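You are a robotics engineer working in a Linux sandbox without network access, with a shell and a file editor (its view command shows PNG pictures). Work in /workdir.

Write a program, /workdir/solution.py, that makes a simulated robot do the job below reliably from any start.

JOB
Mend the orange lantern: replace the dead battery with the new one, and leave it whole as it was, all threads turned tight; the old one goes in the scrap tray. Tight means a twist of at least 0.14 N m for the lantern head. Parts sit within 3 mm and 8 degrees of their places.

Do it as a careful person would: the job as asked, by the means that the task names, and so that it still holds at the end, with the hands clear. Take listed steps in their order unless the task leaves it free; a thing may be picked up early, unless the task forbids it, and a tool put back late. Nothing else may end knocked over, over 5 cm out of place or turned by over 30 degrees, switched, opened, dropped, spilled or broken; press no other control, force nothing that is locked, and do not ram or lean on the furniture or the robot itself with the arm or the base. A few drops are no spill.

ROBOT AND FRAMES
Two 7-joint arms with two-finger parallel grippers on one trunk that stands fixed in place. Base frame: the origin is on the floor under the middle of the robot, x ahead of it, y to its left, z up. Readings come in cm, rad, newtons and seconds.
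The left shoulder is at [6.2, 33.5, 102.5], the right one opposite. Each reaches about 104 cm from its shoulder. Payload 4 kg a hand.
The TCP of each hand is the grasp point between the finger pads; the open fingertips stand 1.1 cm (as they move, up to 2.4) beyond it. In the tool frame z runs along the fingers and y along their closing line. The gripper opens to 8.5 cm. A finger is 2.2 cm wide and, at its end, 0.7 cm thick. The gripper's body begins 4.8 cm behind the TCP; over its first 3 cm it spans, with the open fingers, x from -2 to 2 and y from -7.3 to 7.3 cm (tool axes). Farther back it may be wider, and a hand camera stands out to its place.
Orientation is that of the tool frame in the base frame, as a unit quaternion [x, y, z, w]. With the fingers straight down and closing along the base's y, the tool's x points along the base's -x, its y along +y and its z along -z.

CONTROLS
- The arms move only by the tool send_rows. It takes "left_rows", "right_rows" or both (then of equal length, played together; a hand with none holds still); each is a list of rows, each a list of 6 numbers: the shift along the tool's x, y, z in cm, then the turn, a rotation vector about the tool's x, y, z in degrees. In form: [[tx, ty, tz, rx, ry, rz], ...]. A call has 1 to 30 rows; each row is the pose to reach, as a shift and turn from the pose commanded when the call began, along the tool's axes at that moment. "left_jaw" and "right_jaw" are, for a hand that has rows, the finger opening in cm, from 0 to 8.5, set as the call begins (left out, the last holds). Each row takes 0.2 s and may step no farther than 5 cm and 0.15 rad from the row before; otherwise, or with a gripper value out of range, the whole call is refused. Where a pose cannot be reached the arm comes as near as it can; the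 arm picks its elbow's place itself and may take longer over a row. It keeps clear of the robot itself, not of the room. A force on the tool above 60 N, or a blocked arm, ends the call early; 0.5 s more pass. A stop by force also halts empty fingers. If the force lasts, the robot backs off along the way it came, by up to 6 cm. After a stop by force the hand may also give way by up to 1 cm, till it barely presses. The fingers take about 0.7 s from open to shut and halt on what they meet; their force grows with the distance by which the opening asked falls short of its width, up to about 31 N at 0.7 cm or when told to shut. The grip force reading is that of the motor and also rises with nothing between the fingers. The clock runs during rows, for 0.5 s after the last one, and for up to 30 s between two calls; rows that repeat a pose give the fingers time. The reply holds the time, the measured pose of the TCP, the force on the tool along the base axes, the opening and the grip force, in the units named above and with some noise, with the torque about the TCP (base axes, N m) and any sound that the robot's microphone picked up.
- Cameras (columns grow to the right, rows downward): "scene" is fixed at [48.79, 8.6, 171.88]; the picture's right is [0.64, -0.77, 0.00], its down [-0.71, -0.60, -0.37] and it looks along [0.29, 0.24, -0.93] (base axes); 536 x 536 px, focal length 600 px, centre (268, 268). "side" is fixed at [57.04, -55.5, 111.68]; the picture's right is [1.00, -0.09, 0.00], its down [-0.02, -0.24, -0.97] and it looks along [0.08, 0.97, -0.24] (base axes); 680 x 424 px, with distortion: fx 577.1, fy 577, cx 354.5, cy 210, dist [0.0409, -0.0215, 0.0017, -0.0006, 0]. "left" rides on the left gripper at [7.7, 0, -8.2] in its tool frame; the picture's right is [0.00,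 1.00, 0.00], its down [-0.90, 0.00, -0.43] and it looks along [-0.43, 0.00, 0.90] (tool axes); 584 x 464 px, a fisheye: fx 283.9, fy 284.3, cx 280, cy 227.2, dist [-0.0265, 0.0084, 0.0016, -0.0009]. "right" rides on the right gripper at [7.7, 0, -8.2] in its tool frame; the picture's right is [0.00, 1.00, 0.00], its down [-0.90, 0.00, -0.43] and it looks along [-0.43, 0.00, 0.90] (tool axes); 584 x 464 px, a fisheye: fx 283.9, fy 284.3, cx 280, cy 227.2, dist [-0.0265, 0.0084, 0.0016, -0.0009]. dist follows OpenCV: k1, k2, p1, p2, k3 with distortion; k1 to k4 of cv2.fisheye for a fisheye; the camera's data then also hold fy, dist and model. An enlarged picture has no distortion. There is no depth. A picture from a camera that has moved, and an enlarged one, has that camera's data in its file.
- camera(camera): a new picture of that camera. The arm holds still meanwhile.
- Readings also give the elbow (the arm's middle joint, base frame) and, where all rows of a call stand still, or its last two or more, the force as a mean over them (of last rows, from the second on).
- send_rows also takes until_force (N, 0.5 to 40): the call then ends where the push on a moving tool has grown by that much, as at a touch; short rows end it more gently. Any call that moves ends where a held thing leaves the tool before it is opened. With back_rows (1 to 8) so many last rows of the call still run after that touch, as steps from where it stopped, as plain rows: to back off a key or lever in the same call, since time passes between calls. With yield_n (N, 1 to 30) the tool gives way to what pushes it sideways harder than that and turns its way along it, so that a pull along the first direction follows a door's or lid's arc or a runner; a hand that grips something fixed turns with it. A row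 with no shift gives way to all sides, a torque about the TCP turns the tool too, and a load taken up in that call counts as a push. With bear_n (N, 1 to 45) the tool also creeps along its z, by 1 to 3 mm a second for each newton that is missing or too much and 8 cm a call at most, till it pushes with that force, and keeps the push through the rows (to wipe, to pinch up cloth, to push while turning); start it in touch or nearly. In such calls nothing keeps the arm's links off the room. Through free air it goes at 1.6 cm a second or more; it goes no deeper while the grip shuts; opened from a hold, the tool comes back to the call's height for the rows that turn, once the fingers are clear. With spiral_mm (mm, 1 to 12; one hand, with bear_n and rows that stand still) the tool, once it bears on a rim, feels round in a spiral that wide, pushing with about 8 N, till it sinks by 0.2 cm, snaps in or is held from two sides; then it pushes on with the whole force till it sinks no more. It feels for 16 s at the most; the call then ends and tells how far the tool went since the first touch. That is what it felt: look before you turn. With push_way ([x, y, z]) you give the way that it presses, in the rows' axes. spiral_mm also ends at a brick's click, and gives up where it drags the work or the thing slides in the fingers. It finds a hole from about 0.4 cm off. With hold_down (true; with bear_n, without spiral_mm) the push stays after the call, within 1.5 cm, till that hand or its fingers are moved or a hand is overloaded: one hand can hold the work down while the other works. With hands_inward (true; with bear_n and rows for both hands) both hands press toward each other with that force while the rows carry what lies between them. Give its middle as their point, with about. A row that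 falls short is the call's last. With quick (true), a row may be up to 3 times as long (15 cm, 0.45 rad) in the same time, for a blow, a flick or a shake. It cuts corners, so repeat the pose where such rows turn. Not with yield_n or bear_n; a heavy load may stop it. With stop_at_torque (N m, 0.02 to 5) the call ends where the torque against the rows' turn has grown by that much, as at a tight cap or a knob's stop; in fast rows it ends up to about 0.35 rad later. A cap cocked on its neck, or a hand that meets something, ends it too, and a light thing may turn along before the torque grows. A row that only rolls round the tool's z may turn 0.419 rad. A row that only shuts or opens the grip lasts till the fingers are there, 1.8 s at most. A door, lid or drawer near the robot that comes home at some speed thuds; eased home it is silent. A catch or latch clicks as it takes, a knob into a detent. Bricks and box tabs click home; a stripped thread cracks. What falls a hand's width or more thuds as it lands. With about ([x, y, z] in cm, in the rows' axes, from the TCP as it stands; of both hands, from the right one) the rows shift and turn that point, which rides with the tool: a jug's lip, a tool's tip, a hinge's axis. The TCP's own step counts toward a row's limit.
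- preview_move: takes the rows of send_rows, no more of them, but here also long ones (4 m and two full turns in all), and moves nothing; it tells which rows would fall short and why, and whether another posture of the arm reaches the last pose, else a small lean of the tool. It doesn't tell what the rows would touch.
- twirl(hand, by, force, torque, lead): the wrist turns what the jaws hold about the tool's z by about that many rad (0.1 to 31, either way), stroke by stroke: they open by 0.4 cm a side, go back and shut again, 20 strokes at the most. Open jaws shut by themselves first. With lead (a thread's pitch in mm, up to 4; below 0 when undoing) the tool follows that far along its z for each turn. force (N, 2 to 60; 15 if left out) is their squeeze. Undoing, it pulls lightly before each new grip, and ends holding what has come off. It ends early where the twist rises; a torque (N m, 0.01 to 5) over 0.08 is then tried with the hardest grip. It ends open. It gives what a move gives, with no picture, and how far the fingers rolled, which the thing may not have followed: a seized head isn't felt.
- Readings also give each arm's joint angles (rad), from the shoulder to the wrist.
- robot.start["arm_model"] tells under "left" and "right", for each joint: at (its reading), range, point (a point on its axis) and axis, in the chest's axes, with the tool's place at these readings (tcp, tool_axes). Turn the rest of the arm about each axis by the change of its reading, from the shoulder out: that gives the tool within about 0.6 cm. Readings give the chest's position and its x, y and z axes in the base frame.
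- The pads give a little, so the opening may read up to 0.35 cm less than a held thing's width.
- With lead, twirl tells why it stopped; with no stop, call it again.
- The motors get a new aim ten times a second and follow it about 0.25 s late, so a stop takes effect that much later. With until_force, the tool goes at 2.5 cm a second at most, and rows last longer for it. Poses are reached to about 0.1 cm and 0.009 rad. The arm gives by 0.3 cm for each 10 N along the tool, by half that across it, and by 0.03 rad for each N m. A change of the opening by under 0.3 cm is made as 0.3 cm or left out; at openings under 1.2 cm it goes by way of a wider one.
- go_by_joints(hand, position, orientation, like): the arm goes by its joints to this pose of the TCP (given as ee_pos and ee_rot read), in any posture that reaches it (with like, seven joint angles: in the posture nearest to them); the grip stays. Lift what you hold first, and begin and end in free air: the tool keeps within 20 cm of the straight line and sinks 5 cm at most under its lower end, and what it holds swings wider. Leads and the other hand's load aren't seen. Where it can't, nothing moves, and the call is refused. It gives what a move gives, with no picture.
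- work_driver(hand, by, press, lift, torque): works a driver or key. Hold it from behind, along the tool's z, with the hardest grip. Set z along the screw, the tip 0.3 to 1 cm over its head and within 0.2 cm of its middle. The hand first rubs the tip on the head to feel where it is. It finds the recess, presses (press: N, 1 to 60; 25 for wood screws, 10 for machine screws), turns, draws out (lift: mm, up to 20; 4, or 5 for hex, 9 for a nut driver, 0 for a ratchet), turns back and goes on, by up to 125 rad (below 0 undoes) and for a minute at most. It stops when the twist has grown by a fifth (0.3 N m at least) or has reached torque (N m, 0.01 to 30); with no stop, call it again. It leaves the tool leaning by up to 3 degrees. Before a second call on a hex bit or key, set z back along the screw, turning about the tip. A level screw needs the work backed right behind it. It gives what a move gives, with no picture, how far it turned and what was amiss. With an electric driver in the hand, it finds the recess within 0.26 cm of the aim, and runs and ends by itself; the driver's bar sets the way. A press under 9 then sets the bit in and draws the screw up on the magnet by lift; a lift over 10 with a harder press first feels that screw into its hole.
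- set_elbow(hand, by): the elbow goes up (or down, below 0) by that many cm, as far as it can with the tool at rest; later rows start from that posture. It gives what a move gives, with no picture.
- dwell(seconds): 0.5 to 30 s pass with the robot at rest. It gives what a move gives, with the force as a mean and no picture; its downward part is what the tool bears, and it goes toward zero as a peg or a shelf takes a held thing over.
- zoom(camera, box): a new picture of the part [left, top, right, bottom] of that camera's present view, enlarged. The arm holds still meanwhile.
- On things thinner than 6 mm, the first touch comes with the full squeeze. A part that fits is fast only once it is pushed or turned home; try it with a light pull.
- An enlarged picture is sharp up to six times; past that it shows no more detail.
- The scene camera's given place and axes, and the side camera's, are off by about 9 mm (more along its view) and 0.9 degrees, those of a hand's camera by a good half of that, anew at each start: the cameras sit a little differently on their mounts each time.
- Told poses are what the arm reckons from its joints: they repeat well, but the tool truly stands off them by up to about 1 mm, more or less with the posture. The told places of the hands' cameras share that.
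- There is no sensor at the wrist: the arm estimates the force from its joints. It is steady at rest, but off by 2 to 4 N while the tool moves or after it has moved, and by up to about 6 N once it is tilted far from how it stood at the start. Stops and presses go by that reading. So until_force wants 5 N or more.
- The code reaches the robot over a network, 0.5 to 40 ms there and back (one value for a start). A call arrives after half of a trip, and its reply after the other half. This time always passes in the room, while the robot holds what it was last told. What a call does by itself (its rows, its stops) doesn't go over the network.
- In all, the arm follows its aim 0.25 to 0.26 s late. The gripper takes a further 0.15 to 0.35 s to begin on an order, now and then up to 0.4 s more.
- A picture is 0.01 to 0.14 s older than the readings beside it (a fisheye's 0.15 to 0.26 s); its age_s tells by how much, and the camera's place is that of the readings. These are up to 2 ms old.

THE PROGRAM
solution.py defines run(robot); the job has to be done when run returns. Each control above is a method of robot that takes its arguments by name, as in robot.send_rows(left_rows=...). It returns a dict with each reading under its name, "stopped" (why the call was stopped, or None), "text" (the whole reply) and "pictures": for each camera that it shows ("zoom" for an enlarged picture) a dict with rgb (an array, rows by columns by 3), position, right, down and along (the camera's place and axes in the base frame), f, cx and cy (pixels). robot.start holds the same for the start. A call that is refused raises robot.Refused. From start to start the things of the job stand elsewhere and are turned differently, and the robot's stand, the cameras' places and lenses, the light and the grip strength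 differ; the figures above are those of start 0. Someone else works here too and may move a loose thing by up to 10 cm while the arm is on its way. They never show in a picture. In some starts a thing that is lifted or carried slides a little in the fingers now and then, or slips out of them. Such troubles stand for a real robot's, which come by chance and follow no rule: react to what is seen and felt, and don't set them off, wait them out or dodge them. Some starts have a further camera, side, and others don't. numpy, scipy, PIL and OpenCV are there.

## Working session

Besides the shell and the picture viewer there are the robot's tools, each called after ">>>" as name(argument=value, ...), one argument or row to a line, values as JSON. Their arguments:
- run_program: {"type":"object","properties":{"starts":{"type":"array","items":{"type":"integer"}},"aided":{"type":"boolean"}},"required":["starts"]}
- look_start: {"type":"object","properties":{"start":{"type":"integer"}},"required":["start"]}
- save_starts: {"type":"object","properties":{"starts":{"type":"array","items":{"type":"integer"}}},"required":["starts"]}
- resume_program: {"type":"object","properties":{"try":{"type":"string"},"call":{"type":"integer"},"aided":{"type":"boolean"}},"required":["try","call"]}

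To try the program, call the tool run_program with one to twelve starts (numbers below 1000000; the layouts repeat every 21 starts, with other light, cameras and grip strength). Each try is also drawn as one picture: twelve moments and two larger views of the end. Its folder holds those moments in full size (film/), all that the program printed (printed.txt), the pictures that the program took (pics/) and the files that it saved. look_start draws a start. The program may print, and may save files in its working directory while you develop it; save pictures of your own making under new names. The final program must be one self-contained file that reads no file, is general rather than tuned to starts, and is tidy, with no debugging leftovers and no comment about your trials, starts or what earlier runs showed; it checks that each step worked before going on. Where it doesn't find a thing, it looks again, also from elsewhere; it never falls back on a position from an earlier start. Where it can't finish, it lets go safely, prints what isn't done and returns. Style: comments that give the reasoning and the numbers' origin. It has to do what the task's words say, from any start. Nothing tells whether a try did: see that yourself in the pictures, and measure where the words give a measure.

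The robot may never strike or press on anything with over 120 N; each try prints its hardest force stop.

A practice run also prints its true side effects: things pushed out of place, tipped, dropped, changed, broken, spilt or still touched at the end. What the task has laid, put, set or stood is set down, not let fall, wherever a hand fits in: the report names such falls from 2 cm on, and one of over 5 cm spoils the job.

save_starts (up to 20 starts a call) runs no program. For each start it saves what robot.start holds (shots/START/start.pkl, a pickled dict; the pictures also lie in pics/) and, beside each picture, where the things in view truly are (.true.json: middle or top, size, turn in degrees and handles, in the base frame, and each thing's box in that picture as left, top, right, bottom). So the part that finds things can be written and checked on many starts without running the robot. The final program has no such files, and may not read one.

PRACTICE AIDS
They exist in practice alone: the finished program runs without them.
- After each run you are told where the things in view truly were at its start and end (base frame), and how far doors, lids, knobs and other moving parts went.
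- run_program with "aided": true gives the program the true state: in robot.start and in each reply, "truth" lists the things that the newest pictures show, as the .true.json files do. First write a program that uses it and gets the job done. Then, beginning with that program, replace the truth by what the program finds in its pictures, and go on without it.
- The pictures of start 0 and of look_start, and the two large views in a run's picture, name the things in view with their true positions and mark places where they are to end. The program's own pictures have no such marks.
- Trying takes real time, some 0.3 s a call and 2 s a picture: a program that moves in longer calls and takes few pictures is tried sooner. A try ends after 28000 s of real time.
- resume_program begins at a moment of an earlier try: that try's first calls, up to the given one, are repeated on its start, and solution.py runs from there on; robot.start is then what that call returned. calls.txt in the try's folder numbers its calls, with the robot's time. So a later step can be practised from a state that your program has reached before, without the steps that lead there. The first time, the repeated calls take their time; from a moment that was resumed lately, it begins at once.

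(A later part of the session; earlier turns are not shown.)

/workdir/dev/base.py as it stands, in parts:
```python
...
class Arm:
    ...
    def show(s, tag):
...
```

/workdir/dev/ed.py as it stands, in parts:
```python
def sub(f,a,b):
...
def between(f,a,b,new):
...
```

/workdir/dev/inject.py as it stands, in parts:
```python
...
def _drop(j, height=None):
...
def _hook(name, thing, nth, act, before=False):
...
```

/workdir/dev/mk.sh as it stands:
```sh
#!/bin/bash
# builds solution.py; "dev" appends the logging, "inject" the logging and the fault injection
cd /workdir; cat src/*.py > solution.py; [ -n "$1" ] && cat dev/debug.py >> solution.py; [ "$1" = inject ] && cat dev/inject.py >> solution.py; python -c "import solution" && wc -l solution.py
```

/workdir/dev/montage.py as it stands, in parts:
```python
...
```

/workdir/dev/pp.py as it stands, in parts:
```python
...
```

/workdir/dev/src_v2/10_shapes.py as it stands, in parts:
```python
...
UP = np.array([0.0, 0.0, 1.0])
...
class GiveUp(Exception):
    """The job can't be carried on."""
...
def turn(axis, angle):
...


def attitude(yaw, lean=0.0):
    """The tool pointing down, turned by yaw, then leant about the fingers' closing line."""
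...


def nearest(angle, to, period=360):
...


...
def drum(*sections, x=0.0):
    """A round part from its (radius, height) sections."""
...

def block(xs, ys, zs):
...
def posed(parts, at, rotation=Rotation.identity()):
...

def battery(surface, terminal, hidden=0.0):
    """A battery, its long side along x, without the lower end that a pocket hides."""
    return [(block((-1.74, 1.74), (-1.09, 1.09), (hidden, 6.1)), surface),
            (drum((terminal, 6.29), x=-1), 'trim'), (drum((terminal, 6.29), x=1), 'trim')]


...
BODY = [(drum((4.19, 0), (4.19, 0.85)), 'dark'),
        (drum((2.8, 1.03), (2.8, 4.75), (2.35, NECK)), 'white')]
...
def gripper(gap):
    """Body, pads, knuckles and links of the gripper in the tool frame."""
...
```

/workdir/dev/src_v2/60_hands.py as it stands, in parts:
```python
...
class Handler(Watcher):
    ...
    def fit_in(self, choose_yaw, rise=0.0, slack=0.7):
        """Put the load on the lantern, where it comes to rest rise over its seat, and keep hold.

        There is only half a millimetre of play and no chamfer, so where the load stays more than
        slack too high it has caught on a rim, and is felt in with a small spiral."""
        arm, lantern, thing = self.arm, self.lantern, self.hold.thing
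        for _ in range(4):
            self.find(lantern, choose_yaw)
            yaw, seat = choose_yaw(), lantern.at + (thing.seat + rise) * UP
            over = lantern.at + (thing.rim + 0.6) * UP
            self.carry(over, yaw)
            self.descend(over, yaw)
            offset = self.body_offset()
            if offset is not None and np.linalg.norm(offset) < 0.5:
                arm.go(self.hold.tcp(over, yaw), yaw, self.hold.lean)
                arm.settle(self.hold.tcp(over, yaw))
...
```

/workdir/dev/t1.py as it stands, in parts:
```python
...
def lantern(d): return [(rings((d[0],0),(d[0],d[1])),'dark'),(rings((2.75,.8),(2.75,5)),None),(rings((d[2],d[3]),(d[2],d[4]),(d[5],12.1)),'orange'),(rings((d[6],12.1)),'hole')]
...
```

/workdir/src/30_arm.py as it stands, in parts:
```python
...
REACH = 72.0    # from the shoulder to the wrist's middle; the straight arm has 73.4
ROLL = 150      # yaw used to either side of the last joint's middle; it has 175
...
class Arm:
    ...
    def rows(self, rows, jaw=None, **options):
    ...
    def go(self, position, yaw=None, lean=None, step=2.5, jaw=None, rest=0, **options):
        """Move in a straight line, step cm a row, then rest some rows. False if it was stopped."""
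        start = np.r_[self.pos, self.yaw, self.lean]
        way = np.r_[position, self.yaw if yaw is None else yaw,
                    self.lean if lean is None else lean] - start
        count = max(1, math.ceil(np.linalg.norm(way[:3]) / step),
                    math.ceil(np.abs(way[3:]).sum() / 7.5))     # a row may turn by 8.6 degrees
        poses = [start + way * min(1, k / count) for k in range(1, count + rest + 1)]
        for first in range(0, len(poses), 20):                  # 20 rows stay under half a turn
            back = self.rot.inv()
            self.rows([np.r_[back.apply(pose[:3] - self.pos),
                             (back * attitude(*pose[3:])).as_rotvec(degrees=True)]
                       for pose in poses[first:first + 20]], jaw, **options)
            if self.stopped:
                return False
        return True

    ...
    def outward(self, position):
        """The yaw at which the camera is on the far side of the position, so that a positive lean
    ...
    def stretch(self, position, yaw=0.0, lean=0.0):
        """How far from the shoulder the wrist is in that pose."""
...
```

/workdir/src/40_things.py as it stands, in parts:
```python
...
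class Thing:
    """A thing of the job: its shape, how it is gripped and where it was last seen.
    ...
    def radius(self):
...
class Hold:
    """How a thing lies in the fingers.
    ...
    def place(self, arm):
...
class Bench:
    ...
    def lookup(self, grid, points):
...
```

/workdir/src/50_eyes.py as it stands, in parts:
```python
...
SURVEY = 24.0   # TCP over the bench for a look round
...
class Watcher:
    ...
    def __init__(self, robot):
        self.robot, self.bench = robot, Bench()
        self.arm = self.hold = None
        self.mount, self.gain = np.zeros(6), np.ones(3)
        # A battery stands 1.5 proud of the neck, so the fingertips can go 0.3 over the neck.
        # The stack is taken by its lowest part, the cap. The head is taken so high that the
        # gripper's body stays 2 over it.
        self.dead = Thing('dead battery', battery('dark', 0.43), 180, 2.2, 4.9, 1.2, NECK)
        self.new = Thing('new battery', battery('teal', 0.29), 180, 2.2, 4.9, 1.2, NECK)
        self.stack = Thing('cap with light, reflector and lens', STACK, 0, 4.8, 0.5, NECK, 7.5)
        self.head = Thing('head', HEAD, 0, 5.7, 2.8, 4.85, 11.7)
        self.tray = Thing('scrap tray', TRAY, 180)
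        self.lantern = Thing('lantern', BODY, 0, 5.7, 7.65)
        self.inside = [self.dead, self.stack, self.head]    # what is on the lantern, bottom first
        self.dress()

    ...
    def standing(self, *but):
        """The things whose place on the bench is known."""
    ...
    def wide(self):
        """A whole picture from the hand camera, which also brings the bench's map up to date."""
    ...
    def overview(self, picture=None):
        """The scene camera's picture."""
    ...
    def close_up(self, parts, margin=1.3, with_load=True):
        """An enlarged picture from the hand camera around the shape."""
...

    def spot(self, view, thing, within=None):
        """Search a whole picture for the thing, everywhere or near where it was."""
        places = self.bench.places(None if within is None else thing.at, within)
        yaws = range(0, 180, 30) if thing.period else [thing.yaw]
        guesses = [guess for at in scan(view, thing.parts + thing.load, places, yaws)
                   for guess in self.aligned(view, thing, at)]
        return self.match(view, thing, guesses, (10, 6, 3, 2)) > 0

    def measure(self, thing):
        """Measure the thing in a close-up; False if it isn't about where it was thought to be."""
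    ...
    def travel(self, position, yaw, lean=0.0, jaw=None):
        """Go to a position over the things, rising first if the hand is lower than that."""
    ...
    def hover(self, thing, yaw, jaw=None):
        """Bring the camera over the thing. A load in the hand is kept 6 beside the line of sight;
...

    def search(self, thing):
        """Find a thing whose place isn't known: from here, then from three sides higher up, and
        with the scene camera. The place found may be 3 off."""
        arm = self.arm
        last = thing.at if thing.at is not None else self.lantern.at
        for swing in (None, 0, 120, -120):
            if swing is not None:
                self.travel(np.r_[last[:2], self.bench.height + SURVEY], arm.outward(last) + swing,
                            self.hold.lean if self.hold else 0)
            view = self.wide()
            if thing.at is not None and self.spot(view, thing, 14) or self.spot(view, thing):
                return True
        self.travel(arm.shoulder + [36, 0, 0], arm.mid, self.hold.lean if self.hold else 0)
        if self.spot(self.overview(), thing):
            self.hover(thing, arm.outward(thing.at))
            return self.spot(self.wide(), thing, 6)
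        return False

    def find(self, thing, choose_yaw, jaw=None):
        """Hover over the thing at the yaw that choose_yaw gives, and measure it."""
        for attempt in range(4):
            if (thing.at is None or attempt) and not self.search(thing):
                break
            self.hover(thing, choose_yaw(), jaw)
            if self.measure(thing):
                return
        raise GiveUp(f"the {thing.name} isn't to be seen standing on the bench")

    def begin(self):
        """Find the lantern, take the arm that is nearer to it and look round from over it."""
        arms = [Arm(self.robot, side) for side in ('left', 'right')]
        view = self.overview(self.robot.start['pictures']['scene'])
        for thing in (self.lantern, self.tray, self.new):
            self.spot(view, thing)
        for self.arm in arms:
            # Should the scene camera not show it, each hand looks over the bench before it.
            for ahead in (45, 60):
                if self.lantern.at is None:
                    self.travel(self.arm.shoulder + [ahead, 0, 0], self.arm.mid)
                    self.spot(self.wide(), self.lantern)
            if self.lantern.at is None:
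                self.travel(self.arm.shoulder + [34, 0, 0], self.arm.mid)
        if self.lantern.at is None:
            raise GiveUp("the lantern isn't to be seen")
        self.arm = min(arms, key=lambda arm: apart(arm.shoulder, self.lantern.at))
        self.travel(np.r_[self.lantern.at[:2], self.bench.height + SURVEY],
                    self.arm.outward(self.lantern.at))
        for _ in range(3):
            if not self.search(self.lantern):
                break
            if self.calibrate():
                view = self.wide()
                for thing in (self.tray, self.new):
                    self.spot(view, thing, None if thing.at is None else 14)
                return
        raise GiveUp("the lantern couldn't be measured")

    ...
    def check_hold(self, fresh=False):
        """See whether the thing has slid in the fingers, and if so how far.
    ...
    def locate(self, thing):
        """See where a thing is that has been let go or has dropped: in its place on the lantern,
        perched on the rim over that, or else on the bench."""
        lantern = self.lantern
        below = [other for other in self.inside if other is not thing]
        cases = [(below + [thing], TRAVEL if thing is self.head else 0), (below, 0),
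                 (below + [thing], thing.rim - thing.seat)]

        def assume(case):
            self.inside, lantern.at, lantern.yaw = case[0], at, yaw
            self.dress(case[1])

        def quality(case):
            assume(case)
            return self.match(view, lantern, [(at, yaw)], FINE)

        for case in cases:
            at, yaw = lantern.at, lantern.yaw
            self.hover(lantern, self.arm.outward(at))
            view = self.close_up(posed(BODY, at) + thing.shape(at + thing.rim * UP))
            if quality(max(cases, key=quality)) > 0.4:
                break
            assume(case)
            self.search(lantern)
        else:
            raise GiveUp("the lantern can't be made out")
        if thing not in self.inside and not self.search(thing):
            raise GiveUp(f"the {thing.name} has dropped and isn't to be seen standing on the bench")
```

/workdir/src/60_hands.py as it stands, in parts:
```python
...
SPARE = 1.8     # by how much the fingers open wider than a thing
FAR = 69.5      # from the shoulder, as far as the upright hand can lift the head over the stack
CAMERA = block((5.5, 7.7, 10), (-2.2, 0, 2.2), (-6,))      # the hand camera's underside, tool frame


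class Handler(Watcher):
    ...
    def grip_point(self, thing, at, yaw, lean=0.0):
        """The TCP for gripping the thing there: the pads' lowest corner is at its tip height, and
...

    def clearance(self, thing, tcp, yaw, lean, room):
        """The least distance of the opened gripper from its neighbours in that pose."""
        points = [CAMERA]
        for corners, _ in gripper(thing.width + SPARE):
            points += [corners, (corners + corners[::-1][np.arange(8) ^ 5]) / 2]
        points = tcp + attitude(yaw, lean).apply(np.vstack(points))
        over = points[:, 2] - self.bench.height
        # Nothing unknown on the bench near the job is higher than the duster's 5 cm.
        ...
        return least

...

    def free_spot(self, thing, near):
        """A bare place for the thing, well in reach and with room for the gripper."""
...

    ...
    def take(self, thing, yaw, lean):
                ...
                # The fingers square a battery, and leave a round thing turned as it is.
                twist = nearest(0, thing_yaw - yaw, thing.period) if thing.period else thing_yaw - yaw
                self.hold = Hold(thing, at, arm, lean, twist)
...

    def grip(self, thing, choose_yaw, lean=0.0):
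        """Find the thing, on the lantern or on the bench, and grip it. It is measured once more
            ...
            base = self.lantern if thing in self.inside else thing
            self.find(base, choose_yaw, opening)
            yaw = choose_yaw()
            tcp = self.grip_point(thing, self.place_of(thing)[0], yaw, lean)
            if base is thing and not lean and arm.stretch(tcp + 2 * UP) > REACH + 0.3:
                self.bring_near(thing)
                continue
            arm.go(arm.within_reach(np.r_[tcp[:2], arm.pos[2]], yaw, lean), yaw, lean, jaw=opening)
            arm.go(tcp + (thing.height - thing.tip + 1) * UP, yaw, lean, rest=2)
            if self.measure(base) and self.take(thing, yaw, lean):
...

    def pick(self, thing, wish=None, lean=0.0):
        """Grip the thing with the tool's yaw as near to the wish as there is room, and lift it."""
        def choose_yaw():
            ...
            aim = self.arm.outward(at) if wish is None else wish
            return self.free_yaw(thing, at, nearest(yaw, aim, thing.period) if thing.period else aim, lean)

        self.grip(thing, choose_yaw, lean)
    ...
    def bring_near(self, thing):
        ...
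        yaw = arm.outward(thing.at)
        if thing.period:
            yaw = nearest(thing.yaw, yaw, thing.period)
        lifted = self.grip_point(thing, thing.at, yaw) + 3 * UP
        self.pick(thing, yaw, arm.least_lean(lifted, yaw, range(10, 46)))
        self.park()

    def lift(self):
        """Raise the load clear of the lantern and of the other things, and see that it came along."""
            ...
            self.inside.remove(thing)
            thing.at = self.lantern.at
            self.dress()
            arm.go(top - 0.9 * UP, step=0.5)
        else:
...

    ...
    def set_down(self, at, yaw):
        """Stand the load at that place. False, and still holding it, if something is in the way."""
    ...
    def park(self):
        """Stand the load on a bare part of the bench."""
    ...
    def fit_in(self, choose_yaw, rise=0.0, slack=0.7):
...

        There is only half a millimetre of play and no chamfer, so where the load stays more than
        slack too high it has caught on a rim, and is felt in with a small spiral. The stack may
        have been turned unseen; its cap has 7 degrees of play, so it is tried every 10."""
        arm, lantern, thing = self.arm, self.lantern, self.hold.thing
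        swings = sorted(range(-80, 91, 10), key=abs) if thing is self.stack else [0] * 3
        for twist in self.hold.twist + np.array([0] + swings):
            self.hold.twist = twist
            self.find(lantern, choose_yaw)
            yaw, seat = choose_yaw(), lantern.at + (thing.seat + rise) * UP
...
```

View /workdir/dev/m1.png

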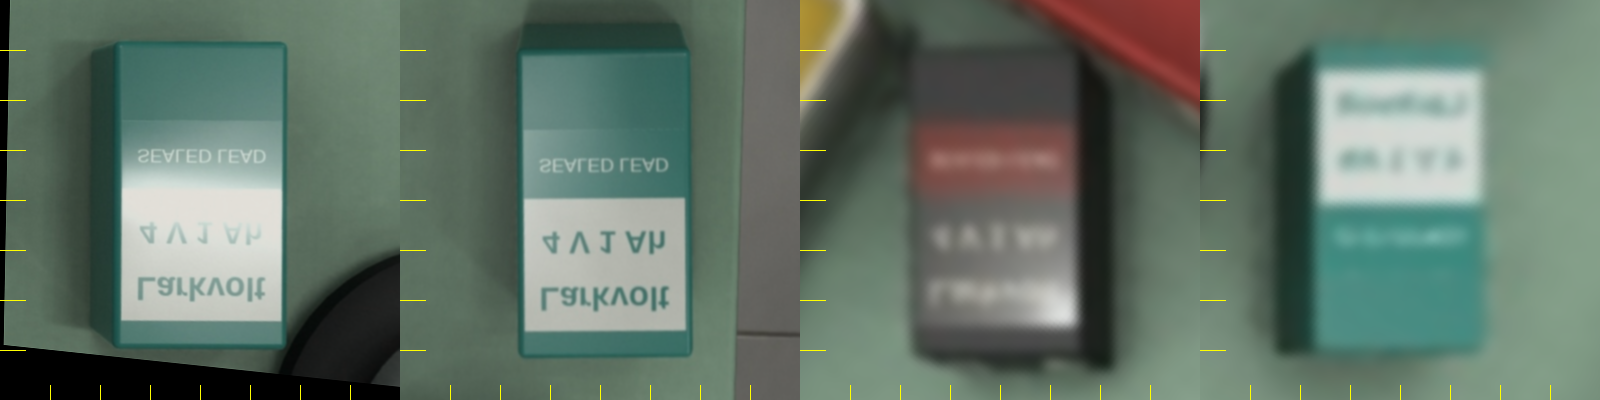

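```bash
cd /workdir; cat > /tmp/e.py <<'E'
import sys; sys.path.insert(0,'/workdir/dev')
from ed import *
between('src/10_shapes.py','def battery(','NECK =','''def battery(surface, terminal):
    """A standing battery, its wide side along x, with terminals of that radius."""
    return [(block((-1.74, 1.74), (-1.09, 1.09), (0, 6.1)), surface),
            (drum((terminal, 6.29), x=-1), 'trim'), (drum((terminal, 6.29), x=1), 'trim')]


def toppled_battery(surface, band, label):
    """A battery on its wide side. Its top is toward +x, which the two fields of its label show."""
    return [(block((-3.05, 3.05), (-1.74, 1.74), (0, 2.18)), surface),
            (block((-1.5, -0.1), (-1.6, 1.6), (2.18,)), band),
            (block((-0.1, 2.55), (-1.6, 1.6), (2.18,)), label)]


''')
sub('src/50_eyes.py',"        yaws = range(0, 180, 30) if thing.period else [thing.yaw]\n","        yaws = range(0, thing.period or 1, 30)\n")
sub('src/50_eyes.py',"""        self.stack = Thing('cap""","""        self.toppled = {
            self.dead: Thing('dead battery', toppled_battery('dark', 'red', 'trim'), 360, 3.5, 0.3),
            self.new: Thing('new battery', toppled_battery('teal', 'teal', 'white'), 360, 3.5, 0.3)}
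        self.stack = Thing('cap""")
between('src/50_eyes.py','    def search(','    def begin(','''    def search(self, thing):
        """Find a thing that isn't where it was: from here, then from three sides higher up, and
        with the scene camera. A thing that is moved or dropped stays within 20 of its place."""
        arm, lean = self.arm, self.hold.lean if self.hold else 0
        last, within = (self.lantern.at, 45) if thing.at is None else (thing.at, 20)
        for swing in (None, 0, 120, -120):
            if swing is not None:
                self.travel(np.r_[last[:2], self.bench.height + SURVEY], arm.outward(last) + swing, lean)
            if self.spot(self.wide(), thing, last, within):
                return True
        self.travel(arm.shoulder + [36, 0, 0], arm.mid, lean)
        if self.spot(self.overview(), thing, last, within):
            self.hover(thing, arm.outward(thing.at))
            return self.spot(self.wide(), thing, thing.at, 6)
        return False

    def find(self, thing, choose_yaw, jaw=None):
        """Hover over the thing at the yaw that choose_yaw gives, and measure it."""
        for attempt in range(4):
            if (thing.at is None or attempt) and not self.search(thing):
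                break
            self.hover(thing, choose_yaw(), jaw)
            if self.measure(thing):
                return
        raise GiveUp(f"the {thing.name} isn't to be found on the bench")

''')
sub('src/50_eyes.py','''    def spot(self, view, thing, within=None):
        """Search a whole picture for the thing, everywhere or near where it was."""
        places = self.bench.places(None if within is None else thing.at, within)
''','''    def spot(self, view, thing, near=None, within=0.0):
        """Search a whole picture for the thing, everywhere or near a place."""
        places = self.bench.places(near, within)
''')
sub('src/50_eyes.py',"self.spot(view, thing, None if thing.at is None else 14)","self.spot(view, thing, self.lantern.at, 45)")
sub('src/50_eyes.py','''        else:
            raise GiveUp("the lantern can't be made out")
        if thing not in self.inside and not self.search(thing):
            raise GiveUp(f"the {thing.name} has dropped and isn't to be seen standing on the bench")
''','''        raise GiveUp("the lantern can't be made out")
''')
sub('src/50_eyes.py','''> 0.4:
                break
            assume(case)''','''> 0.4:
                return
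            assume(case)''')
sub('src/50_eyes.py','''        at = self.lantern.at
        view = self.close_up(posed(BODY, at))
        angles =''','''        at = np.r_[self.hold.place(self.arm)[:2], self.bench.height]    # it moves with the hand
        view = self.close_up(posed(BODY, at))
        angles =''')
sub('src/30_arm.py','''            if self.stopped:
                return False
''','''            short = poses[:first + 20][-1] - np.r_[self.pos, self.yaw, self.lean]
            if self.stopped or np.abs(short).max() > 2:
                return False
''')
sub('src/30_arm.py','''then rest some rows. False if it was stopped."""''','''then rest some rows. False if it stays short."""''')
# hands
sub('src/60_hands.py','''CAMERA = block((5.5, 7.7, 10), (-2.2, 0, 2.2), (-6,))      # the hand camera's underside, tool frame
''','''# The hand camera's underside and the wrist, in the tool frame.
BULK = np.vstack([block((5.5, 7.7, 10), (-2.2, 0, 2.2), (-6,)), drum((5, -12), (5.5, -16))[::5]])
''')
between('src/60_hands.py','    def clearance(','    def free_spot(','''    def clearance(self, thing, at, yaw, lean, room):
        """The least distance of the opened gripper from its neighbours when it is round the thing
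        there, or what the arm has to spare in that pose if that is less."""
        tcp, points = self.grip_point(thing, at, yaw, lean), [BULK]
        for corners, _ in gripper(thing.width + SPARE):
            points += [corners, (corners + corners[::-1][np.arange(8) ^ 5]) / 2]
        points = tcp + attitude(yaw, lean).apply(np.vstack(points))
        over = points[:, 2] - self.bench.height
        # Nothing unknown on the bench near the job is higher than the duster's 5 cm.
        least = np.maximum(self.bench.lookup(room, points), over - 5).min()
        for other in self.standing(thing, self.lantern if thing in self.inside else None):
            beside = np.hypot(*(points - other.at)[:, :2].T) - other.radius
            least = min(least, np.maximum(beside, over - other.height).min())
        return min(least, REACH - self.arm.stretch(tcp + 5 * UP, yaw, lean)) if lean else least

    def free_yaw(self, thing, at, wish, lean=0.0, step=10):
        """The tool's yaw, in steps from the wish, at which the gripper has room to work there."""
        middle = self.arm.outward(at)
        yaws = [yaw for yaw in wish + np.arange(-360, 361, step) if abs(yaw - middle) < ROLL - 10]
        own = self.lantern if thing in self.inside else thing
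        room = self.bench.room(self.standing(own), [own] if own.at is not None else [])
        return max(yaws, key=lambda yaw: min(1.5, self.clearance(thing, at, yaw, lean, room))
                   - abs(yaw - wish) / 300)

''')
sub('src/60_hands.py',"twist = nearest(0, thing_yaw - yaw, thing.period) if","twist = nearest(0, thing_yaw - yaw, 180) if")
sub('src/60_hands.py','''            self.find(base, choose_yaw, opening)
''','''            try:
                self.find(base, choose_yaw, opening)
            except GiveUp:
                if base not in self.toppled:
                    raise
                self.stand_up(base)
                continue
''')
sub('src/60_hands.py','''            return self.free_yaw(thing, at, nearest(yaw, aim, thing.period) if thing.period else aim, lean)
''','''            if thing.period:
                return self.free_yaw(thing, at, nearest(yaw, aim, 180), lean, 180)
            return self.free_yaw(thing, at, aim, lean)
''')
sub('src/60_hands.py',"yaw = nearest(thing.yaw, yaw, thing.period)","yaw = nearest(thing.yaw, yaw, 180)")
sub('src/60_hands.py','''    def lift(self):''','''    def stand_up(self, battery):
        """Stand a toppled battery up: grip it from its top end with the hand leaning by 50 degrees,
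        and set it down with the hand leaning by 40 the other way.

        The leaning hand needs room, so the battery is first laid where there is some."""
        arm, lying = self.arm, self.toppled[battery]
        lying.at, battery.at = battery.at, None
        for _ in range(2):
            self.pick(lying)
            at = self.free_spot(lying, arm.pos)
            middle = arm.outward(at)
            yaw = nearest(self.free_yaw(lying, at, middle, 50) - self.hold.twist, middle)
            if not self.set_down(at, np.clip(yaw, middle - ROLL, middle + ROLL)):
                self.park()
            elif abs(yaw - middle) < ROLL + 10:
                break
        self.grip(lying, lambda: nearest(lying.yaw, arm.outward(lying.at)), 50)
        # From here on it counts as standing, but gripped across its wide side, near its middle.
        across = Thing(battery.name, battery.parts, 180, lying.width, 2.2)
        underside = lying.at + turn('z', arm.yaw).apply([-3.05, 0, 1.09])
        self.hold, battery.at = Hold(across, underside, arm, -40, 90), None
        self.check_hold(fresh=True)
        self.lift()
        self.park()
        battery.at, battery.yaw = across.at, across.yaw

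    def lift(self):''')
sub('src/60_hands.py',"self.hold, battery.at = Hold(across, underside, arm, -40, 90), None","self.hold = Hold(across, underside, arm, -40, 90)")
sub('src/60_hands.py','''small spiral. The stack may
        have been turned unseen; its cap has 7 degrees of play, so it is tried every 10."""''','''small spiral."""''')
sub('src/60_hands.py','''        swings = sorted(range(-80, 91, 10), key=abs) if thing is self.stack else [0] * 3
        for twist in self.hold.twist + np.array([0] + swings):
            self.hold.twist = twist
''','''        for _ in range(4):
''')
E
python /tmp/e.py
python - <<'E'
import sys; sys.path.insert(0,'/workdir/dev')
from ed import *
between('dev/inject.py','_PLAN = {','_LAY =','''_PLAN = {
    0: lambda: _hook('lift', 'new', 1, _drop),
    3: lambda: _hook('carry', 'dead', 1, _drop, True),
    7: lambda: _hook('lift', 'new', 1, lambda j: _drop(j, 4), True),
    4: lambda: _hook('lift', 'new', 1, lambda j: _drop(j, 5), True),
    8: lambda: _hook('lift', 'new', 1, lambda j: _drop(j, 6), True),
    11: lambda: _hook('lift', 'new', 1, lambda j: _drop(j, 7), True),
}
''')
E
dev/mk.sh inject
```

```text
1563 solution.py
```

>>> run_program(
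  starts=[210,213,217],
  aided=true,
)

```text
start 210: the program ran to its end; ended at 445 s after 293 calls; force stops 0; side effects: none; picture: runs/026_start210/film.png
truly, at the start (base frame, cm): lantern body middle [68.7, 36.7, 76.9], turned -90.0 degrees; new battery middle [59.9, 41.2, 77.1], turned -86.0 degrees; reflector cup middle [68.7, 36.7, 83.3], turned -90.0 degrees; thick lens middle [68.7, 36.7, 85.0], turned -90.0 degrees; lantern head middle [68.7, 36.7, 82.5], turned -90.0 degrees; scrap tray inside top [81.2, 21.0, 74.4], turned -90.0 degrees; duster middle [63.8, 8.0, 75.6], its own corners [[55.3, 17.1, 74.6], [53.4, -1.1, 74.5], [74.4, -1.0, 74.5], [74.6, 17.1, 74.5]], 54% lying open; rag dish middle [64.0, 8.0, 75.1], turned -90.0 degrees
truly, at the end (base frame, cm): lantern body middle [69.4, 36.8, 76.9], turned -98.0 degrees; new battery middle [69.3, 36.8, 78.3], turned -98.0 degrees; contact cap middle [69.3, 36.8, 80.9], turned -99.0 degrees; light puck middle [69.3, 36.8, 82.6], turned -99.0 degrees; reflector cup middle [69.3, 36.8, 83.3], turned -99.0 degrees; thick lens middle [69.3, 36.8, 85.0], turned -99.0 degrees; lantern head middle [69.4, 36.8, 82.5], turned -116.0 degrees; dead battery middle [80.1, 21.2, 77.5], turned 171.0 degrees; scrap tray inside top [81.2, 21.0, 74.4], turned -90.0 degrees; scrap tray middle [81.2, 21.0, 75.5], turned -90.0 degrees; duster middle [63.8, 8.0, 75.6], its own corners [[55.3, 17.1, 74.6], [53.4, -1.1, 74.5], [74.4, -1.0, 74.5], [74.6, 17.1, 74.5]], 54% lying open; rag dish middle [64.0, 8.0, 75.1], turned -90.0 degrees; lantern leaflet middle [101.7, 21.4, 87.3], turned -88.0 degrees
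Looking again: the new battery has slipped from the fingers.

start 213: the program ran to its end; ended at 280 s after 174 calls; force stops 0; side effects: hl dead was dropped, not set down; picture: runs/026_start213/film.png
truly, at the start (base frame, cm): lantern body middle [68.8, 33.3, 76.9], turned -158.0 degrees; new battery middle [71.4, 23.7, 77.1], turned -112.0 degrees; reflector cup middle [68.8, 33.3, 83.3], turned -158.0 degrees; thick lens middle [68.8, 33.3, 85.0], turned -158.0 degrees; lantern head middle [68.8, 33.3, 82.5], turned -158.0 degrees; scrap tray inside top [86.2, 21.0, 74.4], turned -90.0 degrees; card holder middle [47.0, 86.2, 74.9], turned 0.0 degrees
truly, at the end (base frame, cm): lantern body middle [69.2, 33.3, 76.9], turned -155.0 degrees; new battery middle [70.3, 24.0, 77.1], turned -119.0 degrees; contact cap middle [59.6, 27.0, 75.1], turned -155.0 degrees; reflector cup middle [59.5, 27.0, 77.5], turned -155.0 degrees; thick lens middle [59.5, 27.0, 79.2], turned -155.0 degrees; lantern head middle [61.0, 41.5, 77.6], turned -176.0 degrees; dead battery middle [76.6, 22.4, 75.1], turned 36.0 degrees; scrap tray inside top [86.2, 21.0, 74.4], turned -90.0 degrees; duster middle [68.8, 8.0, 75.6], its own corners [[60.3, 17.1, 74.6], [58.4, -1.1, 74.5], [79.4, -1.0, 74.5], [79.6, 17.1, 74.5]], 54% lying open; rag dish middle [69.0, 8.0, 75.1], turned -90.0 degrees
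Looking again: the dead battery has slipped from the fingers.
Stopped: the dead battery isn't to be found on the bench. Not done: putting the dead battery in the scrap tray, putting the new battery in, putting the stack back, screwing the head on tight.

start 217: the program ran to its end; ended at 471 s after 326 calls; force stops 0; side effects: none; picture: runs/026_start217/film.png
truly, at the start (base frame, cm): lantern body middle [62.0, 33.9, 76.9], turned -118.0 degrees; new battery middle [52.2, 37.8, 77.1], turned 175.0 degrees; reflector cup middle [62.0, 33.9, 83.3], turned -118.0 degrees; thick lens middle [62.0, 33.9, 85.0], turned -118.0 degrees; lantern head middle [62.0, 33.9, 82.5], turned -118.0 degrees; scrap tray inside top [81.2, 21.0, 74.4], turned -90.0 degrees; duster middle [63.8, 8.0, 75.6], its own corners [[55.3, 17.1, 74.6], [53.4, -1.1, 74.5], [74.4, -1.0, 74.5], [74.6, 17.1, 74.5]], 54% lying open; rag dish middle [64.0, 8.0, 75.1], turned -90.0 degrees
truly, at the end (base frame, cm): lantern body middle [63.0, 33.7, 76.9], turned -126.0 degrees; new battery middle [63.1, 33.7, 78.3], turned -126.0 degrees; contact cap middle [63.0, 33.7, 80.9], turned -130.0 degrees; light puck middle [63.0, 33.7, 82.6], turned -130.0 degrees; reflector cup middle [63.0, 33.7, 83.3], turned -130.0 degrees; thick lens middle [63.0, 33.7, 85.0], turned -131.0 degrees; lantern head middle [63.0, 33.7, 82.5], turned -81.0 degrees; dead battery middle [80.3, 21.0, 77.5], turned 171.0 degrees; scrap tray inside top [81.2, 21.0, 74.4], turned -90.0 degrees; scrap tray middle [81.2, 21.0, 75.5], turned -90.0 degrees; duster middle [63.8, 8.0, 75.6], its own corners [[55.3, 17.1, 74.6], [53.4, -1.1, 74.5], [74.4, -1.0, 74.5], [74.6, 17.1, 74.5]],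 54% lying open; rag dish middle [64.0, 8.0, 75.1], turned -90.0 degrees; lantern leaflet middle [101.0, 34.5, 87.3], turned -87.0 degrees
Looking again: the new battery has slipped from the fingers.
```

```bash
cd /workdir; for r in 210 217 213; do echo == $r; sed -n '/INJECT/,/put_stack_on/p' runs/026_start$r/log.txt | grep -vE "match lantern|q=0.00|carry|!!|  fit |  grip |  find " | cut -c1-150 | awk '{$2=""};1' | head -42; done
```

```text
== 210
226.4  INJECT drop new battery [59.82 41.11 82.93]
227.6  EXTRA ['heard: thud']
228.9  put_down_here
228.9  let_go new batt
231.2  locate new batt
234.7  put_battery_in
234.7  put_on new batt
234.7  pick new batt None
238.4  match new batt 4 q=0.86 [59.74 41.29 73.97] yaw 95.3 err[0.06 0.11] tyaw -85.0 pic 46
240.8  match new batt 4 q=0.81 [59.76 41.26 73.97] yaw 95.3 err[0.04 0.14] tyaw -85.0 pic 47
240.8  take new batt -84.74 0.00
246.3  hold ref [ 0. -0.02 -0.02 -0.42] 0.90 gap 2.2 T[0.07 0.15 0.03] pic 48
246.3  take -> True gap 2.2 [0. 0. 7.25]
246.3  lift
249.5  hold same gap 2.2 T[-0. 0.13 -0. ] pic 49
249.5  fit_in .
254.2  hold same gap 2.2 T[-0.04 0.07 0.04] pic 51
256.2  hold same gap 2.2 T[0. 0.08 0.01] pic 52
256.2  body_offset -> [ 0.04 -0.04 0. ]
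266.4  lower -> 0.02
266.4  let_go new batt
268.4  locate new batt
271.8  put_stack_on
== 217
216.5  INJECT drop new battery [52.07 37.78 77.98]
219.1  put_down_here
219.1  let_go new batt
221.3  locate new batt
223.9  put_battery_in
223.9  put_on new batt
223.9  pick new batt None
225.7  match new batt 4 q=0.85 [52.09 37.69 73.98] yaw -5.4 err[0.11 0.11] tyaw 175.0 pic 45
228.1  match new batt 4 q=0.86 [52.06 37.75 73.98] yaw -5.4 err[0.14 0.05] tyaw 175.0 pic 46
228.1  take new batt -185.36 0.00
236.9  hold ref [ 0.06 0.05 -0.06 -0.41] 0.78 gap 2.2 T[0.13 0.01 0.02] pic 47
236.9  take -> True gap 2.2 [0. 0. 7.24]
236.9  lift
239.9  hold same gap 2.2 T[ 0.12 -0.05 0.04] pic 48
239.9  fit_in .
244.8  hold same gap 2.2 T[-0. 0.12 0.04] pic 50
246.8  hold SLID [-0.12 -0.06 0.53 -0.49] 0.62 gap 2.2 T[0.15 0.17 0.17] pic 51
246.8  body_offset -> [-0.04 0.01 0.06]
250.7  lower -> 4.34
257.2  STOP stopped in row 3 (left hand): it sank and bears again, or is held from two sides; the commanded pose is now the measured one
257.2  EXTRA ['the left tool went since the first touch: [-0.04, -0.05, -4.43]']
257.2  let_go new batt
259.2  locate new batt
261.9  put_stack_on
== 213
201.3  INJECT drop dead battery [80.28 21.86 83.07]
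203.9  put_down_here
203.9  let_go dead bat
207.9  match scrap tr 4 q=0.95 [86.24 20.98 73.99] yaw 89.9 err[-0.04 0.02] tyaw -90.0 pic 37
207.9  in_tray -> False
207.9  locate dead bat
210.5  scrap
212.9  match scrap tr 4 q=0.95 [86.23 21. 73.99] yaw 89.8 err[-0.03 -0. ] tyaw -90.0 pic 40
212.9  in_tray -> False
212.9  pick dead bat
214.9  search dead bat
214.9  match dead bat 9 q=0.39 [60.82 26.51 73.99] yaw 87.2 err[15.78 -4.11] tyaw 36.0 pic 43
219.2  search dead bat
223.2  match dead bat 9 q=0.40 [53.07 19.35 73.99] yaw 99.1 err[23.53 3.05] tyaw 36.0 pic 46
226.7  match dead bat 4 q=0.52 [52.92 23.84 73.99] yaw 90.1 err[23.68 -1.44] tyaw 36.0 pic 47
231.9  search dead bat
254.0  stand_up dead bat
254.0  pick dead bat
256.7  search dead bat
278.3  withdraw
280.0  END 4
```

```bash
cd /workdir; sed -n '/stand_up/,$p' runs/026_start213/log.txt | grep match | cut -c1-130 | head -8; python dev/pp.py 026_start213 4 350 42 43 46 47 55 56 57 58
```

```text
 256.7 c162        match dead bat 7 q=0.00 [52.92 23.84 73.99] yaw 0.0   err[23.68 -1.44] tyaw 36.0 pic 55
 256.7 c163         match dead bat 18 q=0.00 [52.92 23.84 73.99] yaw 0.0   err[23.68 -1.44] tyaw 36.0 pic 56
 259.7 c165         match dead bat 6 q=0.00 [52.92 23.84 73.99] yaw 0.0   err[23.68 -1.44] tyaw 36.0 pic 57
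 264.4 c167         match dead bat 12 q=0.00 [52.92 23.84 73.99] yaw 0.0   err[23.68 -1.44] tyaw 36.0 pic 58
 273.1 c170         match dead bat 18 q=0.00 [52.92 23.84 73.99] yaw 0.0   err[23.68 -1.44] tyaw 36.0 pic 59
 278.3 c173         match dead bat 0 q=0.00 [52.92 23.84 73.99] yaw 0.0   err[23.68 -1.44] tyaw 36.0 pic 60
```

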